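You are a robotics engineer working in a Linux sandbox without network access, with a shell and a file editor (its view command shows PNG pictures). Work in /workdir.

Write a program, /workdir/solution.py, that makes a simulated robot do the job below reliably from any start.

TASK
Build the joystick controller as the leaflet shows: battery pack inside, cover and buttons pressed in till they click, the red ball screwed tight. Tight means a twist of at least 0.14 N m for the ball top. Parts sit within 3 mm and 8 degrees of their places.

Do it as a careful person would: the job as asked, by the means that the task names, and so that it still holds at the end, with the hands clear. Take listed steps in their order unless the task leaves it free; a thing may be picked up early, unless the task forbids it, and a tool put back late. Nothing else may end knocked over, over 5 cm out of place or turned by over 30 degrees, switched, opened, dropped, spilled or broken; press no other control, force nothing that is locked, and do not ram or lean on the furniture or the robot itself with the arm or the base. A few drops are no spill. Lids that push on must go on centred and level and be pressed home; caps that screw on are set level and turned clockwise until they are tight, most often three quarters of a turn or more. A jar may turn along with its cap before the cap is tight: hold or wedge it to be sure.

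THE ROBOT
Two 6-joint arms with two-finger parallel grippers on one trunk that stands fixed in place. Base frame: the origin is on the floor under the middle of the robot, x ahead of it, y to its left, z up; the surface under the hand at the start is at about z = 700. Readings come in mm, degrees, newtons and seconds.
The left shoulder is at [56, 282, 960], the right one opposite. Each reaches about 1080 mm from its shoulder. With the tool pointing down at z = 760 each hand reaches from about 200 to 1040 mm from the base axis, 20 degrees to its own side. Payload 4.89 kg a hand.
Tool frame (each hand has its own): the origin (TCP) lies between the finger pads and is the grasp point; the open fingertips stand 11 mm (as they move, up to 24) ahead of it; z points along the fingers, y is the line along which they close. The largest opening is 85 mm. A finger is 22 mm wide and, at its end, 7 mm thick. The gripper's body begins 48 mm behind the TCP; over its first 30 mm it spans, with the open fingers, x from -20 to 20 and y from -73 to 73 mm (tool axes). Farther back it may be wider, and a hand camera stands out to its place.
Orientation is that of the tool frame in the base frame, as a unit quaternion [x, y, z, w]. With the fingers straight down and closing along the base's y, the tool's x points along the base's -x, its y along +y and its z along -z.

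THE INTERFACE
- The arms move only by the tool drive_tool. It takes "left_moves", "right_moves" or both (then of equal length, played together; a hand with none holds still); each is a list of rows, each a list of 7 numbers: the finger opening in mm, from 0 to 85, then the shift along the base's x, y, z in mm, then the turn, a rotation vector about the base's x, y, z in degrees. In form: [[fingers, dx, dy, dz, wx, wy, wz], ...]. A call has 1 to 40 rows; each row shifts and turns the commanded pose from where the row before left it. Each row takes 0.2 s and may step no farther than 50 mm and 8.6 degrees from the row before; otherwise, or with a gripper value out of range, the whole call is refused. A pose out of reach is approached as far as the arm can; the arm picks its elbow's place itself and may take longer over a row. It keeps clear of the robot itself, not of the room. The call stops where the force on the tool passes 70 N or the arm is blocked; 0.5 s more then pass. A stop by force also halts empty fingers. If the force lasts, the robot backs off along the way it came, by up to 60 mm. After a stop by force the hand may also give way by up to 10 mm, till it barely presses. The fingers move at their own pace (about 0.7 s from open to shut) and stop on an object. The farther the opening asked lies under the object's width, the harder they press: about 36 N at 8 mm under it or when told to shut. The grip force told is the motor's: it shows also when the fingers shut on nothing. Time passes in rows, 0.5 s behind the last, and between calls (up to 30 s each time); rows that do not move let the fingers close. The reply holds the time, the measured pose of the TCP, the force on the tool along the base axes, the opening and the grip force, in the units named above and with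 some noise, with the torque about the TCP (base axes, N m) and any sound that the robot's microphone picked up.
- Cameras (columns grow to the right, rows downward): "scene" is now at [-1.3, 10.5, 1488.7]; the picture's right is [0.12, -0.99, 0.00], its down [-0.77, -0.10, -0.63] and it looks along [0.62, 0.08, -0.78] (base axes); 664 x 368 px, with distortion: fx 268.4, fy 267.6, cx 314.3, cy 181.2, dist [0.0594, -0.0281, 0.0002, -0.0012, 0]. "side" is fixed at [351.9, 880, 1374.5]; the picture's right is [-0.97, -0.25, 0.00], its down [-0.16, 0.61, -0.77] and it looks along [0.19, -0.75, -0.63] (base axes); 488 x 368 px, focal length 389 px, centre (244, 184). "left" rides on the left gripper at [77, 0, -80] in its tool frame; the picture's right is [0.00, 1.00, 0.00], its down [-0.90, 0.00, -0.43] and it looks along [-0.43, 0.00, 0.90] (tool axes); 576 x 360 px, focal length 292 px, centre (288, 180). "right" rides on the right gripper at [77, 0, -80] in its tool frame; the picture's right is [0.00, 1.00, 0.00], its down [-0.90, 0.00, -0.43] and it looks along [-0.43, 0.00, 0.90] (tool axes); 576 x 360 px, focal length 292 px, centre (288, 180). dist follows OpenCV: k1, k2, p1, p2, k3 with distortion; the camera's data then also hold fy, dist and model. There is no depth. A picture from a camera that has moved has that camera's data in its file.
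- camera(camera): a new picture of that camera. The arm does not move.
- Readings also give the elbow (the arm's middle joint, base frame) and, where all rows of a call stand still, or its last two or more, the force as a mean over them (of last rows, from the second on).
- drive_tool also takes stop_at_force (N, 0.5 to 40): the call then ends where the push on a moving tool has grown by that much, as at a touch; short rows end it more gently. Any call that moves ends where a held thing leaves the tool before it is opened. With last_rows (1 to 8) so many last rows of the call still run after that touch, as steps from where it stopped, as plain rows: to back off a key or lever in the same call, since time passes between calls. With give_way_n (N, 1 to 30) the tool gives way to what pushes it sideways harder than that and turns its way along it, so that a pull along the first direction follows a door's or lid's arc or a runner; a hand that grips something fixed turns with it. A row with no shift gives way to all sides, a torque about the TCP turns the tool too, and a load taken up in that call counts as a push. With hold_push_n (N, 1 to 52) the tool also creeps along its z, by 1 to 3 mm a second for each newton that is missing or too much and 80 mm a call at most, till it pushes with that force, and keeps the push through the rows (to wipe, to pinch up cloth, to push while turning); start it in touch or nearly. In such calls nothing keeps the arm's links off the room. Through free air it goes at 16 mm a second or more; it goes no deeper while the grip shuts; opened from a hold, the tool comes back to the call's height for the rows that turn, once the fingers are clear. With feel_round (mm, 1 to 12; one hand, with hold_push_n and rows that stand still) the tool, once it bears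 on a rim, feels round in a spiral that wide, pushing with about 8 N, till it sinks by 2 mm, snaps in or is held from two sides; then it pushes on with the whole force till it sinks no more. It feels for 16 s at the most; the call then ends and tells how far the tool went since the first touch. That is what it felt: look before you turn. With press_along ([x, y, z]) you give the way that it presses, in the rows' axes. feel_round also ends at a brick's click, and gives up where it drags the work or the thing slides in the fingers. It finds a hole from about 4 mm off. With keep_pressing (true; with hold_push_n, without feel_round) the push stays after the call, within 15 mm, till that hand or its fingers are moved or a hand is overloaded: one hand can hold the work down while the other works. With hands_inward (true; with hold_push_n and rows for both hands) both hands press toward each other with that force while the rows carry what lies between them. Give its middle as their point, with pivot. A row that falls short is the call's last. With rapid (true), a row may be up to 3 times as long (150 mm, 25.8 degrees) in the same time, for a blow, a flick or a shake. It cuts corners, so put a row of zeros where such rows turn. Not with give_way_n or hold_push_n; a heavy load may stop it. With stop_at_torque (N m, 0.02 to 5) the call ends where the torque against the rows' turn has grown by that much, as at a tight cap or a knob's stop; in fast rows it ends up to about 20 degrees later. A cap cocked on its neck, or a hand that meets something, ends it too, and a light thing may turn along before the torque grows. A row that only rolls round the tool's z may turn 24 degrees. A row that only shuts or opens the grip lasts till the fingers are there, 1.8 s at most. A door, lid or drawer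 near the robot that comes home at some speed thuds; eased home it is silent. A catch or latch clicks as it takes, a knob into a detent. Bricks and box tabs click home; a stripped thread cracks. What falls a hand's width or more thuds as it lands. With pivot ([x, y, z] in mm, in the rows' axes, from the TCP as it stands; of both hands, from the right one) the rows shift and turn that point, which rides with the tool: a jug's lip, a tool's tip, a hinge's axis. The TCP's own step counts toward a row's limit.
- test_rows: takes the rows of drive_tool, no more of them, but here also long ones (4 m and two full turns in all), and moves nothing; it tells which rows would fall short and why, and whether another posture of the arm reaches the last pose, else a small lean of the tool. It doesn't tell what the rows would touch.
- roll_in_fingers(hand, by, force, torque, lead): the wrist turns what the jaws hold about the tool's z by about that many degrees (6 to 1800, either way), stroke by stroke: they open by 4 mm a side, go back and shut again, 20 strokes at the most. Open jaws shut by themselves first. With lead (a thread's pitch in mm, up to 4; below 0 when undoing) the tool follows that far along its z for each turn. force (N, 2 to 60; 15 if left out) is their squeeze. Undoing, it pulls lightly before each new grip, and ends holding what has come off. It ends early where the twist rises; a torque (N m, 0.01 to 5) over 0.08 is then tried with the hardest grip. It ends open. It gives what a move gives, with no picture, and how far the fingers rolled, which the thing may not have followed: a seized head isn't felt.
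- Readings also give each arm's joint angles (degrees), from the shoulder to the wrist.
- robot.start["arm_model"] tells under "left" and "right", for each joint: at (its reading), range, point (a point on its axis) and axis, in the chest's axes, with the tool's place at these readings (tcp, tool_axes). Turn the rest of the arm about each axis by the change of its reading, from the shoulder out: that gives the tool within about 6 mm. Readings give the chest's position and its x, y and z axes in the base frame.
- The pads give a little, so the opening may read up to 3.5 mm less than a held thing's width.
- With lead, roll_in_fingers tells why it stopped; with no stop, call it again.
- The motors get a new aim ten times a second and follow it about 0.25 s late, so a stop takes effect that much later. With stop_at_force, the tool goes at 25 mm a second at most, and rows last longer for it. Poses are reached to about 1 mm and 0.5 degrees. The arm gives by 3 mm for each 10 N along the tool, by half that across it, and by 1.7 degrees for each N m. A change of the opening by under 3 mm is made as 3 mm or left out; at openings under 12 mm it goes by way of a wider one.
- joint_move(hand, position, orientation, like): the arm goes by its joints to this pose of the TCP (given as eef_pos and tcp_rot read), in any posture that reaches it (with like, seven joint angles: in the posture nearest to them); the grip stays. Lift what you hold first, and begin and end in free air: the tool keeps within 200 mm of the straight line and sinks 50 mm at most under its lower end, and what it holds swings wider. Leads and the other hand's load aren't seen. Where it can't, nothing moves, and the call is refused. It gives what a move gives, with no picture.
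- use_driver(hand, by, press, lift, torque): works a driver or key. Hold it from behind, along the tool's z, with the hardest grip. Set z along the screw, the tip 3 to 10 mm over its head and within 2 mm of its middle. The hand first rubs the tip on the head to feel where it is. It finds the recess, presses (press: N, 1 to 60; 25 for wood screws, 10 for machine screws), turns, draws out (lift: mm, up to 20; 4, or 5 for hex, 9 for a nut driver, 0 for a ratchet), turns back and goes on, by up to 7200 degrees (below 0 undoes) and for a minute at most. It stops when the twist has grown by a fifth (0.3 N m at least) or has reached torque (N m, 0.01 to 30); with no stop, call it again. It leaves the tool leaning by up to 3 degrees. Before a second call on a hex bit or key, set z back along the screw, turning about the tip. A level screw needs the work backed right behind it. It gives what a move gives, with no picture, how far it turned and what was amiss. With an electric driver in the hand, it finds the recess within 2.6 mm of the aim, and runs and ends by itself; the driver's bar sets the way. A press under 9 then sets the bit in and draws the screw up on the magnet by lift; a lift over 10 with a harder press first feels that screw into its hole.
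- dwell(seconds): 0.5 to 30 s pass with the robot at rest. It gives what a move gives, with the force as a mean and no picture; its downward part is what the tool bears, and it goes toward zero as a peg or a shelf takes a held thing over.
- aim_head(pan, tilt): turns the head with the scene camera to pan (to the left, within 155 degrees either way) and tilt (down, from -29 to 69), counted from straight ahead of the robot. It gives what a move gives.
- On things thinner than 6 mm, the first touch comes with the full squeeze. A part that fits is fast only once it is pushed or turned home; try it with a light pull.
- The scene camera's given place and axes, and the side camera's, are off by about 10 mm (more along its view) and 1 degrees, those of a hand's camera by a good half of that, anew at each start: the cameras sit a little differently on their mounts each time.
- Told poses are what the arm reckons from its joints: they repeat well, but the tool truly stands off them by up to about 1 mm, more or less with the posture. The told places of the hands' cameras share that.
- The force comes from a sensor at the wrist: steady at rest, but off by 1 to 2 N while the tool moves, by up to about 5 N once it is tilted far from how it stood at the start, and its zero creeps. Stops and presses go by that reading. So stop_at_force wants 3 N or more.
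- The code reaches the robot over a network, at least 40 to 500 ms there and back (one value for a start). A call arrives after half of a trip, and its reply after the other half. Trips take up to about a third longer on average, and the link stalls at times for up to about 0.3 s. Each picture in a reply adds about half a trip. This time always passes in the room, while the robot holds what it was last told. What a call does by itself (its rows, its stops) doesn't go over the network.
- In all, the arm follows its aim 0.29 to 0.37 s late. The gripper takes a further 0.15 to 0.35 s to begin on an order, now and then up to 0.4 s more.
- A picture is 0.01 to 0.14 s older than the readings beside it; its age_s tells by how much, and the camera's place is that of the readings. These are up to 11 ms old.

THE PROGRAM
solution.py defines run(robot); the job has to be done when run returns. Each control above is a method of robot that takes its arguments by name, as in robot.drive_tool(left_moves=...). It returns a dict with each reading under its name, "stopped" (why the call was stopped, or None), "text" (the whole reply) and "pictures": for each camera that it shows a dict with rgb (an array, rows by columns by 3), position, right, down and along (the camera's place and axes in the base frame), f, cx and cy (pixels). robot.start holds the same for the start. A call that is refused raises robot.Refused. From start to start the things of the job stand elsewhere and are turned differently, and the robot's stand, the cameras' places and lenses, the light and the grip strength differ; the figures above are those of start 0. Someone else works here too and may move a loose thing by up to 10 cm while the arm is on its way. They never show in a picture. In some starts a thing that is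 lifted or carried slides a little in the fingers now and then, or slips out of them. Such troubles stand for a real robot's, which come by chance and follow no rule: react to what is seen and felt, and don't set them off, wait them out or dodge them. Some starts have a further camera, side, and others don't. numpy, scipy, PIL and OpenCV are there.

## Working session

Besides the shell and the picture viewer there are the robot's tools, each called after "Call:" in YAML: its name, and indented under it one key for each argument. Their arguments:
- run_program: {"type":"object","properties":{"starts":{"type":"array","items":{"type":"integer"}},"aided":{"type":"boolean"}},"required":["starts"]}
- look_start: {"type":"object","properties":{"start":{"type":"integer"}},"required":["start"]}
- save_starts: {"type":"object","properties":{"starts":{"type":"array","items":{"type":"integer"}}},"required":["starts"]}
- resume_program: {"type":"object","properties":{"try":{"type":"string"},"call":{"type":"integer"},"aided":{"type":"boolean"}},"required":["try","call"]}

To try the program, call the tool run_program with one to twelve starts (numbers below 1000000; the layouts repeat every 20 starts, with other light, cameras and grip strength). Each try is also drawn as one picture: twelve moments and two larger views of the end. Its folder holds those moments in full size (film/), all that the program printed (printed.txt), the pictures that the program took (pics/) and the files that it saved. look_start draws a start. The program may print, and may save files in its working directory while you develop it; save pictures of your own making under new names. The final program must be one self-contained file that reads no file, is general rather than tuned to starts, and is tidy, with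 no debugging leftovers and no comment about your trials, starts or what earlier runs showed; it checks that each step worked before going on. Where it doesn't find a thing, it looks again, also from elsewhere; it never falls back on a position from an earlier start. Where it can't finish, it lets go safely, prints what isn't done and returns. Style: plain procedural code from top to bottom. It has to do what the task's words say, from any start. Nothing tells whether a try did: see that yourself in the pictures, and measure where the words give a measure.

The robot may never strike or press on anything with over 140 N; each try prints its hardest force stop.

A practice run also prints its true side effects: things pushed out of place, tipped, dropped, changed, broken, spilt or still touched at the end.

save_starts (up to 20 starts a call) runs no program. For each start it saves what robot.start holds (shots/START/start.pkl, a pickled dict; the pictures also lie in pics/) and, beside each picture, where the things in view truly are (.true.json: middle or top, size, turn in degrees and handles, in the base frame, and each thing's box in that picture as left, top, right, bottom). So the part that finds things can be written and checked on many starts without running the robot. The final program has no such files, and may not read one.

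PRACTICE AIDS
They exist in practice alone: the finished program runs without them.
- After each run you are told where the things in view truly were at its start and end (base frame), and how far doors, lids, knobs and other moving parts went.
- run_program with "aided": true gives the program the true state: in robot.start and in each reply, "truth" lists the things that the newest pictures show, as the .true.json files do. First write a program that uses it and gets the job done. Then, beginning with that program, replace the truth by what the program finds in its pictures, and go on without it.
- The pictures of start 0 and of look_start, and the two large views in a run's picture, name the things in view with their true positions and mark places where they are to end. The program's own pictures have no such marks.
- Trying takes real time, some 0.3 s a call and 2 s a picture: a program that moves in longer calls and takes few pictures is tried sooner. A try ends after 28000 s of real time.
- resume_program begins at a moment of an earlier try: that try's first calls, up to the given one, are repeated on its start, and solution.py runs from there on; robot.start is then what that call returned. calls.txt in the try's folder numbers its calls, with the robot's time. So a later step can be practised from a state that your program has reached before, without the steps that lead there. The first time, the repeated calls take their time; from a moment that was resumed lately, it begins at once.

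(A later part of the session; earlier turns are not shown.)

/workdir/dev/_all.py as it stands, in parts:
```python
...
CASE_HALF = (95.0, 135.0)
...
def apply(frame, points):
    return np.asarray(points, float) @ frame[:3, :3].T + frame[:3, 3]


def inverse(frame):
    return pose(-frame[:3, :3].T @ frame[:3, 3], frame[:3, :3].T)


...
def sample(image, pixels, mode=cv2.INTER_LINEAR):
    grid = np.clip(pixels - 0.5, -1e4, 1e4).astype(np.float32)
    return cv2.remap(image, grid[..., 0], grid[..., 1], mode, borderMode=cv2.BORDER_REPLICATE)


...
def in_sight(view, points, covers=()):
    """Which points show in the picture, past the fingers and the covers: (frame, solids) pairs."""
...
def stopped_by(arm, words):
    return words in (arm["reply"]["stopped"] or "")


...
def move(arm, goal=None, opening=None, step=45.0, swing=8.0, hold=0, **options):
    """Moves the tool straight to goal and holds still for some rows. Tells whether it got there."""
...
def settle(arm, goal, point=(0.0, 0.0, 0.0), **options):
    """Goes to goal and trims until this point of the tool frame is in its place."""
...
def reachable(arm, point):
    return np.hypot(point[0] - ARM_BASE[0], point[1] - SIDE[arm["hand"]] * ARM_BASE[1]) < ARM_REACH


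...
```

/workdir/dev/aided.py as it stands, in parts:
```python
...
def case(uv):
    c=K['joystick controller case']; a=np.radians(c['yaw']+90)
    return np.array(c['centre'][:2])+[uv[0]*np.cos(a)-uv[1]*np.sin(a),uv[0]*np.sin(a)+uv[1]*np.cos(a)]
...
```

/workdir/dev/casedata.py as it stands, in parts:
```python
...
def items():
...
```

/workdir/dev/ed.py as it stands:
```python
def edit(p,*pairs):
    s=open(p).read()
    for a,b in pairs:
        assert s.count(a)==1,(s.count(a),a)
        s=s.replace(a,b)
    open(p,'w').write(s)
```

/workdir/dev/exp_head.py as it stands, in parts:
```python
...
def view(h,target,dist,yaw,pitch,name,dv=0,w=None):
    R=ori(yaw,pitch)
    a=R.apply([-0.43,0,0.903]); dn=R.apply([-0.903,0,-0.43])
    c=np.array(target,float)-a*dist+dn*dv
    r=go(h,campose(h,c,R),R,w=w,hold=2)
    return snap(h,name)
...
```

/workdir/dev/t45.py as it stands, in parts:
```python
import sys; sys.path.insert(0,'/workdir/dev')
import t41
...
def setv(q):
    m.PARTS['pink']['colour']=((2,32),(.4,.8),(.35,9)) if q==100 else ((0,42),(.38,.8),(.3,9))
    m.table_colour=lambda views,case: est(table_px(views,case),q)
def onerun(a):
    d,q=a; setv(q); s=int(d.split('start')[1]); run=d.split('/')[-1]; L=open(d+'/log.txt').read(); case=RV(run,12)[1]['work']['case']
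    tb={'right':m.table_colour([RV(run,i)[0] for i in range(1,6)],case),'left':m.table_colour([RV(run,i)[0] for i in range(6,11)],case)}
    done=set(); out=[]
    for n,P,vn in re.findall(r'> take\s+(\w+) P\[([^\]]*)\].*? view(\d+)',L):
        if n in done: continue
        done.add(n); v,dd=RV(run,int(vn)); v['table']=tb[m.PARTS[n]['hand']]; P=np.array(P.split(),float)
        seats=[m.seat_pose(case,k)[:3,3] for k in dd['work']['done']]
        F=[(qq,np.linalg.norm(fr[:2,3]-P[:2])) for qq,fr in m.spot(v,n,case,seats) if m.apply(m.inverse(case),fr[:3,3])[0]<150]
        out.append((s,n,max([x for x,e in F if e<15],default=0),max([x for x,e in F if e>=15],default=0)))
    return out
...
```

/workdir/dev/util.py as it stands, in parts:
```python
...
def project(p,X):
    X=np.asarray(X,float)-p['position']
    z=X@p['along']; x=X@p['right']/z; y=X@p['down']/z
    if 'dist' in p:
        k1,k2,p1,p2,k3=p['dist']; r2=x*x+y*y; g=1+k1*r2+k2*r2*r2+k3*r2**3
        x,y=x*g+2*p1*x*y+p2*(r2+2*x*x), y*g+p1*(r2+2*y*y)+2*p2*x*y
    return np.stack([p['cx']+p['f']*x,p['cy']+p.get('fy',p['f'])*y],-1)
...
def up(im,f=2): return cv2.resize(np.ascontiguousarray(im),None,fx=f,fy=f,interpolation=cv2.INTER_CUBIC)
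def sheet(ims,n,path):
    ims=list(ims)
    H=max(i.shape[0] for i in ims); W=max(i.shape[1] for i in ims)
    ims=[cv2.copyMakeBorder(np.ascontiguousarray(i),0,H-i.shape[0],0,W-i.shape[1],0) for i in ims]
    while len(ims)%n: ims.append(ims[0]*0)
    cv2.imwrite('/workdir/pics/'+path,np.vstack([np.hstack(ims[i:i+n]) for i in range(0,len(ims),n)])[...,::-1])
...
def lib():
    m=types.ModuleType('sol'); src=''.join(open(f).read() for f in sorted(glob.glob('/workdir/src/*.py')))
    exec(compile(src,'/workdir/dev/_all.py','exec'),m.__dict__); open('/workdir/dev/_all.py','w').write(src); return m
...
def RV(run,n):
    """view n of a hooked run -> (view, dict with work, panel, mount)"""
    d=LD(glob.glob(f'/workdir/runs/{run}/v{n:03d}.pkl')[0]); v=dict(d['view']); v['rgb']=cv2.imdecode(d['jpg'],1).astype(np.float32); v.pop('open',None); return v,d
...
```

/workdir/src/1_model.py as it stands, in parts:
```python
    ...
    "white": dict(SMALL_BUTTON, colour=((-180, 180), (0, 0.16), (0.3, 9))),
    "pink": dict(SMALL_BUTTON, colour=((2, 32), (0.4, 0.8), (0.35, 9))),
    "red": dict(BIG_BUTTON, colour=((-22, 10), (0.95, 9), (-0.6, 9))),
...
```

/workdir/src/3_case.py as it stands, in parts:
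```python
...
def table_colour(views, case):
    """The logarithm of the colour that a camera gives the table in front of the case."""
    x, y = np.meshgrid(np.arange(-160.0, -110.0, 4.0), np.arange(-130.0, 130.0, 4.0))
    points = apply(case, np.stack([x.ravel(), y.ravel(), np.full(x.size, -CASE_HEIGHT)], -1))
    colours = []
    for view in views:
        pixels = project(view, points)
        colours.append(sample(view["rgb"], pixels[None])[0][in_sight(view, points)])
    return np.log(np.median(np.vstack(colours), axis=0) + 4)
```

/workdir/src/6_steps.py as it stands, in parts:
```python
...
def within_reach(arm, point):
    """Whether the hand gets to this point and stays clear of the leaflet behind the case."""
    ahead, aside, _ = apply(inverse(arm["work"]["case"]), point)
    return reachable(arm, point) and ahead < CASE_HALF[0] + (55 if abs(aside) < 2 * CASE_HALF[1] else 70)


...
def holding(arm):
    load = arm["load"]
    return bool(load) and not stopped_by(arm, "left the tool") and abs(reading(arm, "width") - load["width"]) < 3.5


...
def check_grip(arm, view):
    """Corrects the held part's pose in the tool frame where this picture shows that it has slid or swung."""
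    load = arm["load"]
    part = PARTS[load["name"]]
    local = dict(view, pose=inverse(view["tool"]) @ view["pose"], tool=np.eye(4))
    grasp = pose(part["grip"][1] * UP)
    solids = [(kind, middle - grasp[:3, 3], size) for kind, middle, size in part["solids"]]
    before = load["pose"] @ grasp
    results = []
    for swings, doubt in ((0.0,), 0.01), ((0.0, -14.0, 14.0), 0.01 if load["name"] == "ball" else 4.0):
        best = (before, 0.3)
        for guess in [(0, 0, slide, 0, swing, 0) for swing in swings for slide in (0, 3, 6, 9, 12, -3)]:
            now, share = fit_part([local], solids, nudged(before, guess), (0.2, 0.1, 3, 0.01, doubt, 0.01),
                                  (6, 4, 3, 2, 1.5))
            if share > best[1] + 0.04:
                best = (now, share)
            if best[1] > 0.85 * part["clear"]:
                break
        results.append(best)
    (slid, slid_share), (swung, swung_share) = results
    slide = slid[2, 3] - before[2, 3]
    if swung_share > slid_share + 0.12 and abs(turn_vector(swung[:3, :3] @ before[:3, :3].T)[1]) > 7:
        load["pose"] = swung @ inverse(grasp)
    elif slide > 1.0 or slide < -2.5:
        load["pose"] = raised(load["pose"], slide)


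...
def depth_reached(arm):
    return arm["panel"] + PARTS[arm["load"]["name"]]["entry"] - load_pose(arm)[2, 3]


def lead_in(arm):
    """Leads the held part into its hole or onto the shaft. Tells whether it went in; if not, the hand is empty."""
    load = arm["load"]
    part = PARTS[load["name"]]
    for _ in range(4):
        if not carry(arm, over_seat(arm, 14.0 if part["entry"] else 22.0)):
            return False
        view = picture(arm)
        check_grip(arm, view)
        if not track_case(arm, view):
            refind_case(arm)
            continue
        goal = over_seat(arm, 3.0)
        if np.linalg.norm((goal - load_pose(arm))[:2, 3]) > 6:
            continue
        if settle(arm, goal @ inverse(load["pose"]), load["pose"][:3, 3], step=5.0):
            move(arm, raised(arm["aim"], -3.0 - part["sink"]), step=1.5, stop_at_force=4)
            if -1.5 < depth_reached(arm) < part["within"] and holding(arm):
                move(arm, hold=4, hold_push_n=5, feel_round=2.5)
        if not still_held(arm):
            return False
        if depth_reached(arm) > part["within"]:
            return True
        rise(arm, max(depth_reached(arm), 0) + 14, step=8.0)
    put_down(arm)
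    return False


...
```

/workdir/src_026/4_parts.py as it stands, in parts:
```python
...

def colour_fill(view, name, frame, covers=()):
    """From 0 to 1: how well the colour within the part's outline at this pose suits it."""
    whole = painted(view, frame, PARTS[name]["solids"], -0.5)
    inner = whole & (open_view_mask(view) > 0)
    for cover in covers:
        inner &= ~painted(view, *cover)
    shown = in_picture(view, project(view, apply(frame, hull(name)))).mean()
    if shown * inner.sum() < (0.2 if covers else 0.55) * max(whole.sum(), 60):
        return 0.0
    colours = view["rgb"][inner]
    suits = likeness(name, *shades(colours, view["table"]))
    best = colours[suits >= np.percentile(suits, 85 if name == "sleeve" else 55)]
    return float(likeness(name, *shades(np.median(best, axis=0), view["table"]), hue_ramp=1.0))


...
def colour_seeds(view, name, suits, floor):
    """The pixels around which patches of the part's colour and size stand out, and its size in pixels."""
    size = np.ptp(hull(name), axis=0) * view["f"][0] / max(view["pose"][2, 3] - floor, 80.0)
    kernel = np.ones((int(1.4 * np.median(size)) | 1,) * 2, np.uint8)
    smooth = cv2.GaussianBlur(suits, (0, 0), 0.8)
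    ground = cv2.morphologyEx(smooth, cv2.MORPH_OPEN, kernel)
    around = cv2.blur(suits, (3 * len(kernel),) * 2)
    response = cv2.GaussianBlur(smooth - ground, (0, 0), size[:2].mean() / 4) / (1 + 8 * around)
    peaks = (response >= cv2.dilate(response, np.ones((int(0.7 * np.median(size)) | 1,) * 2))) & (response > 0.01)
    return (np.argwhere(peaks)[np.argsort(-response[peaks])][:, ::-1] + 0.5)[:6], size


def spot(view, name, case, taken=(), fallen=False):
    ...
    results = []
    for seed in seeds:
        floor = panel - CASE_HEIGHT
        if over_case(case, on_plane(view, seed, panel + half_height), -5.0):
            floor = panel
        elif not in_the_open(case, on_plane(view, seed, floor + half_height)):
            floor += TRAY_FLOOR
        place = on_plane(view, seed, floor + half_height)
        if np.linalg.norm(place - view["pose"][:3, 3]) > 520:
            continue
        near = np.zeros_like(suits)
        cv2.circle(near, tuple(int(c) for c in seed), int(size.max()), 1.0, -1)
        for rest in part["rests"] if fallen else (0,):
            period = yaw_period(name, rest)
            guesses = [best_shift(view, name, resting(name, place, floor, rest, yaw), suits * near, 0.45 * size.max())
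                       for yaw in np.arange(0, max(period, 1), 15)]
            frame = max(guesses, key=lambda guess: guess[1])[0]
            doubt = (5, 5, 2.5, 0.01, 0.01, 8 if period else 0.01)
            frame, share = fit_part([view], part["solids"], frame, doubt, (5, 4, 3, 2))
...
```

View /workdir/pics/c.png

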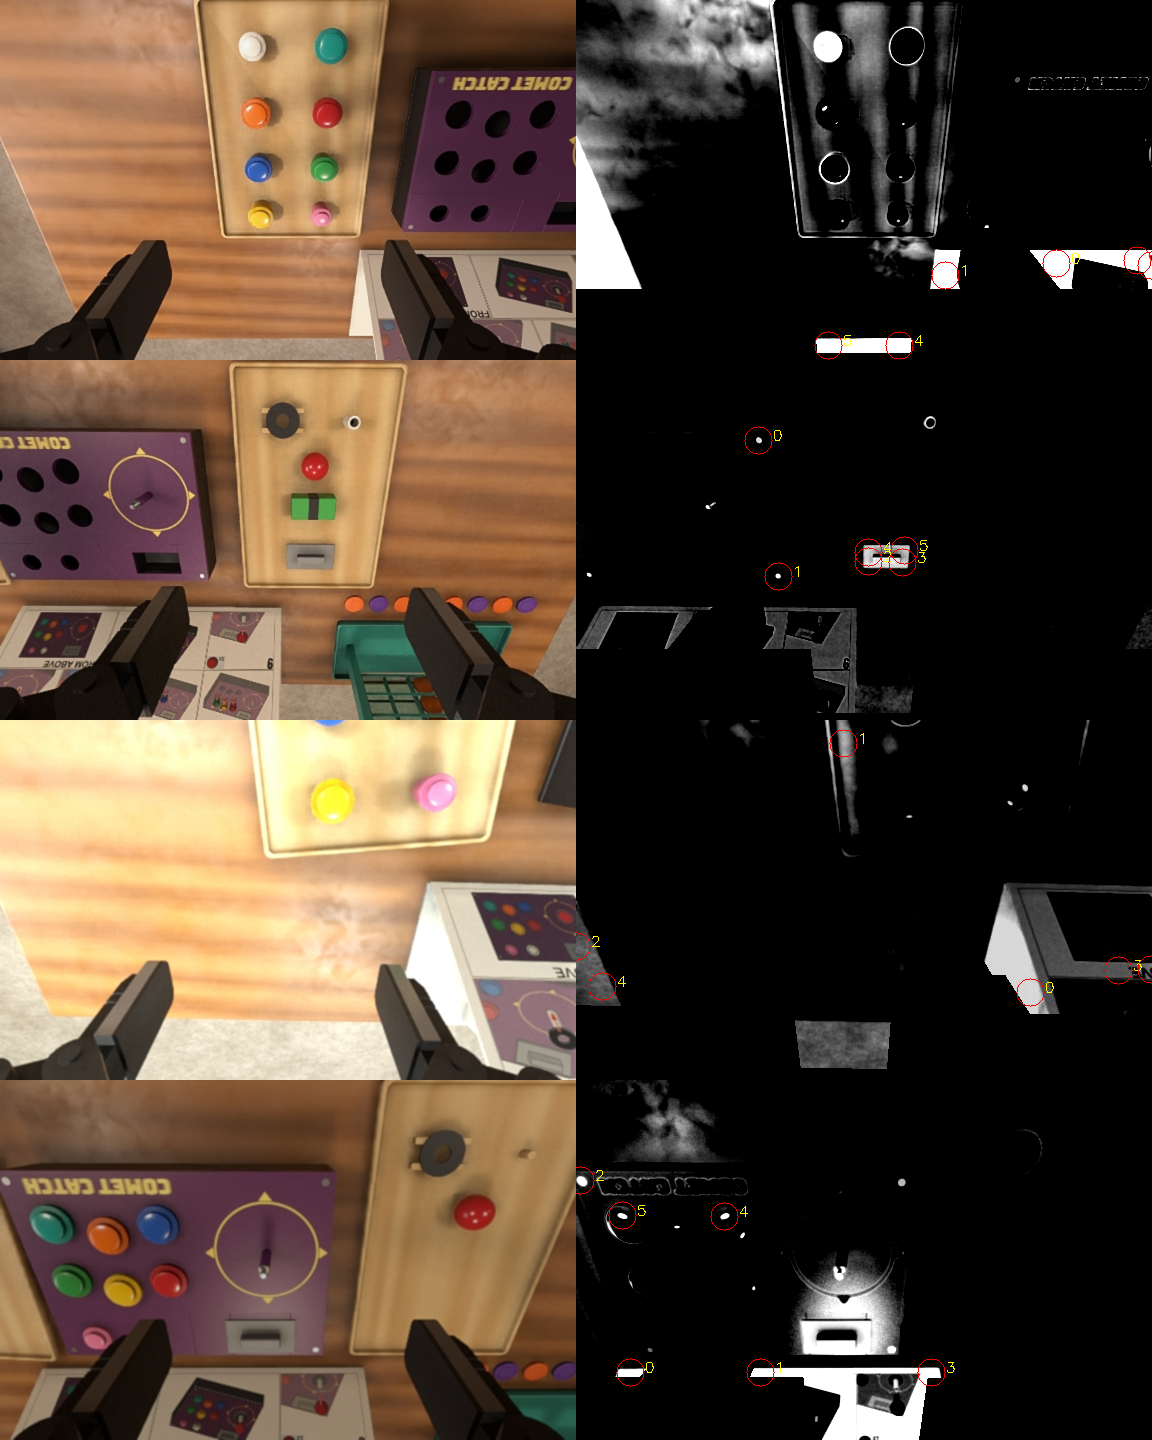

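```bash
cd /workdir && cat > /tmp/e5.py <<'EOF'
import sys,re; sys.path.insert(0,'/workdir/dev')
from ed import edit
edit('src/4_parts.py',
('''def colour_fill(''','''def before_leaflet(case, point):
    """Whether a hand at this point stays clear of the leaflet behind the case."""
    ahead, aside, _ = apply(inverse(case), point)
    return ahead < CASE_HALF[0] + (55 if abs(aside) < 2 * CASE_HALF[1] else 70)


def colour_fill('''),
('''    return (np.argwhere(peaks)[np.argsort(-response[peaks])][:, ::-1] + 0.5)[:6], size
''','''    return np.argwhere(peaks)[np.argsort(-response[peaks])][:, ::-1] + 0.5, size
'''),
('''    results = []
    for seed in seeds:
''','''    tried, results = [], []
    for seed in seeds:
'''),
('''        if np.linalg.norm(place - view["pose"][:3, 3]) > 520:
            continue
''','''        if len(tried) == 10 or np.linalg.norm(place - view["pose"][:3, 3]) > 520 or not before_leaflet(case, place):
            continue
        tried.append(place)
'''))
edit('src/6_steps.py',
('''    """Whether the hand gets to this point and stays clear of the leaflet behind the case."""
    ahead, aside, _ = apply(inverse(arm["work"]["case"]), point)
    return reachable(arm, point) and ahead < CASE_HALF[0] + (55 if abs(aside) < 2 * CASE_HALF[1] else 70)
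''','''    return reachable(arm, point) and before_leaflet(arm["work"]["case"], point)
'''))
edit('src/4_parts.py',("    tried, results = [], []\n","    tried, results = 0, []\n"),("len(tried) == 10","tried == 10"),("tried.append(place)","tried += 1"))
edit('dev/t45.py',("((2,32),(.4,.8),(.35,9)) if q==100 else ((0,42),(.38,.8),(.3,9))","((-6,38),(.38,.8),(.3,9))"),
 ("        if n in done: continue\n","        if n in done or (s,n) in((1,'sleeve'),(12,'white')): continue\n"))
EOF
python3 /tmp/e5.py; time python3 dev/t45.py 100 70 50
```

```text
100 run batt 0.89/0.00 cove 0.86/0.00 whit 0.83/1.06 pink 1.08/0.00 red 1.10/0.00 yell 1.18/0.00 gree 1.13/0.00 blue 1.11/0.00 oran 0.73/0.41 teal 1.12/0.00 slee 0.94/0.45 wash 0.95/0.34 ball 0.89/0.00
     low: [(8, 'orange', 0.73, 0.0)]
100 shot batt 0.98/0.00 cove 0.91/0.86 whit 0.00/0.59 pink 0.89/0.54 red 0.91/0.82 yell 0.85/0.00 gree 0.71/1.33 blue 0.76/0.00 oran 0.96/1.11 teal 1.00/0.00 slee 0.62/0.77 wash 0.72/0.61 ball 0.51/0.33
     low: [(1015, 'ball', 0.51, 0.0), (1033, 'white', 0.0, 0.46), (1057, 'white', 0.0, 0.0)]
70 run batt 0.89/0.00 cove 0.85/0.00 whit 0.82/0.51 pink 1.08/0.00 red 1.10/0.00 yell 1.18/0.00 gree 1.13/0.00 blue 1.11/0.00 oran 1.03/0.41 teal 1.12/0.00 slee 0.93/0.48 wash 0.95/0.00 ball 0.89/0.00
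     low: []
70 shot batt 0.98/0.00 cove 0.89/0.86 whit 0.91/0.62 pink 0.89/0.56 red 0.91/0.82 yell 0.85/0.00 gree 0.71/1.31 blue 0.76/0.00 oran 0.99/1.11 teal 1.00/0.00 slee 0.62/0.67 wash 0.73/0.61 ball 0.51/0.36
     low: [(1015, 'ball', 0.51, 0.0)]
50 run batt 0.89/0.00 cove 0.85/0.39 whit 0.81/0.53 pink 1.08/0.00 red 1.10/0.00 yell 1.18/0.00 gree 1.13/0.00 blue 1.11/0.00 oran 1.03/0.41 teal 1.12/0.56 slee 0.87/0.45 wash 0.95/0.32 ball 0.89/0.00
     low: []
50 shot batt 0.98/0.00 cove 0.89/0.86 whit 0.00/0.62 pink 0.89/0.60 red 0.70/0.82 yell 0.85/0.00 gree 0.71/0.00 blue 0.77/0.00 oran 0.66/1.06 teal 1.00/0.00 slee 0.00/0.65 wash 0.73/0.61 ball 0.51/0.36
     low: [(1010, 'white', 0.0, 0.4), (1015, 'sleeve', 0.0, 0.52), (1015, 'ball', 0.51, 0.0)]
real	5m52.037s
user	10m31.842s
sys	0m13.275s
```

```bash
cd /workdir && cat > /tmp/e6.py <<'EOF'
import sys,re; sys.path.insert(0,'/workdir/dev')
from ed import edit
edit('src/3_case.py',
('''    """The logarithm of the colour that a camera gives the table in front of the case."""''',
 '''    """The logarithm of the colour that a camera gives the table in front of the case, tinted as it is out of glare."""'''),
('''    colours = []
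    for view in views:
        pixels = project(view, points)
        colours.append(sample(view["rgb"], pixels[None])[0][in_sight(view, points)])
    return np.log(np.median(np.vstack(colours), axis=0) + 4)
''','''    colours = np.vstack([sample(view["rgb"], project(view, points)[None])[0][in_sight(view, points)] for view in views])
    logs = np.log(colours + 4)
    paleness = logs[:, 2] - logs[:, 0]
    matt = np.median(logs[paleness <= np.percentile(paleness, 70)], axis=0)
    return matt - matt[0] + np.median(logs[:, 0])
'''))
edit('src/1_model.py',("((2, 32), (0.4, 0.8), (0.35, 9))","((-6, 38), (0.38, 0.8), (0.3, 9))"))
edit('src/6_steps.py',
('''        if settle(arm, goal @ inverse(load["pose"]), load["pose"][:3, 3], step=5.0):
''','''        needed = part["within"]
        if settle(arm, goal @ inverse(load["pose"]), load["pose"][:3, 3], step=5.0):
'''),
('''            if -1.5 < depth_reached(arm) < part["within"] and holding(arm):
                move(arm, hold=4, hold_push_n=5, feel_round=2.5)
''','''            if -2.0 < depth_reached(arm) < needed and holding(arm):
                move(arm, hold=4, hold_push_n=5, feel_round=2.5)
                needed -= 2.0 * stopped_by(arm, "held from two sides")
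'''),
('''        if depth_reached(arm) > part["within"]:''','''        if depth_reached(arm) > needed:'''))
EOF
python3 /tmp/e6.py; dev/build.sh; awk 'length>120 {print FILENAME": "FNR": "length}' src/*.py
python3 - <<'EOF'
import sys; sys.path.insert(0,'dev')
from util import *
m=lib(); ims=[]
P={163:(623,473,717.4),164:(623,473,717.4),165:(623,473,717.4),166:(623,473,717.4),167:(664,129,826),171:(472,52,717.4),172:(472,52,717.4),174:(464,106,717.4),175:(464,106,717.4),176:(464,106,717.4),177:(464,106,717.4),178:(664,128,826),207:(545,104,714.5),209:(545,104,714.5),210:(545,104,714.5)}
for n,p in P.items():
    v,d=RV('025_start4',n); q=m.project(v,np.array(p,float)).astype(int)
    im=up(cv2.copyMakeBorder(v['rgb'].astype(np.uint8),60,60,60,60,0)[q[1]:q[1]+120,q[0]:q[0]+120],2.4); cv2.putText(im,str(n),(3,16),0,.6,(255,255,0),2); ims.append(im)
sheet(ims,5,'c.png')
EOF
```

```text
1470 solution.py
```

View /workdir/pics/c.png

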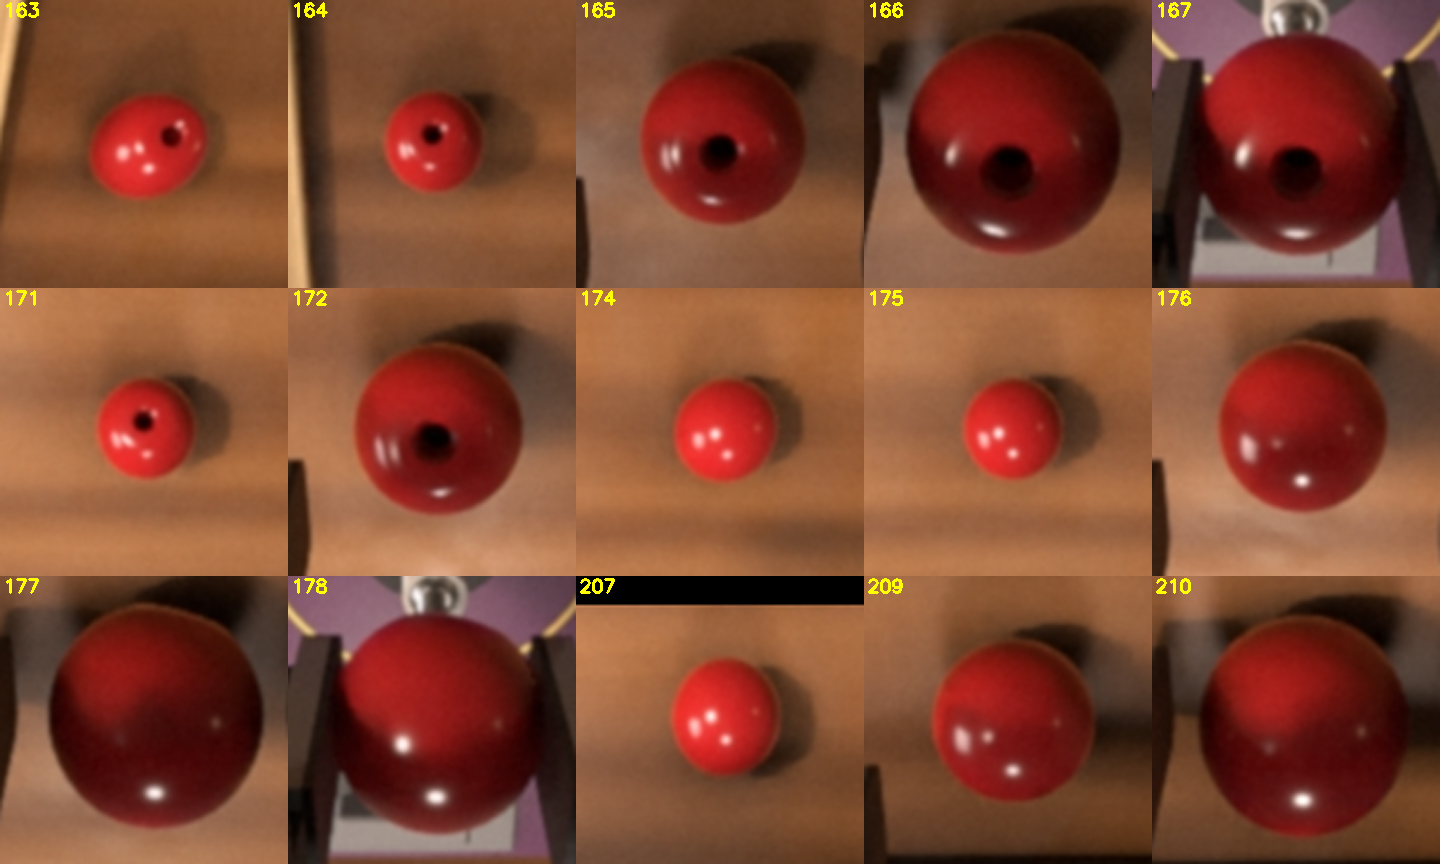

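```bash
cd /workdir && ls && wc -l src/*.py
```

```text
__pycache__
dev
final_026.py
pics
runs
shots
solution.py
src
src_018
src_023
src_026
start0
  109 src/1_model.py
  215 src/2_geometry.py
  135 src/3_case.py
  221 src/4_parts.py
  209 src/5_motion.py
  581 src/6_steps.py
 1470 total
```

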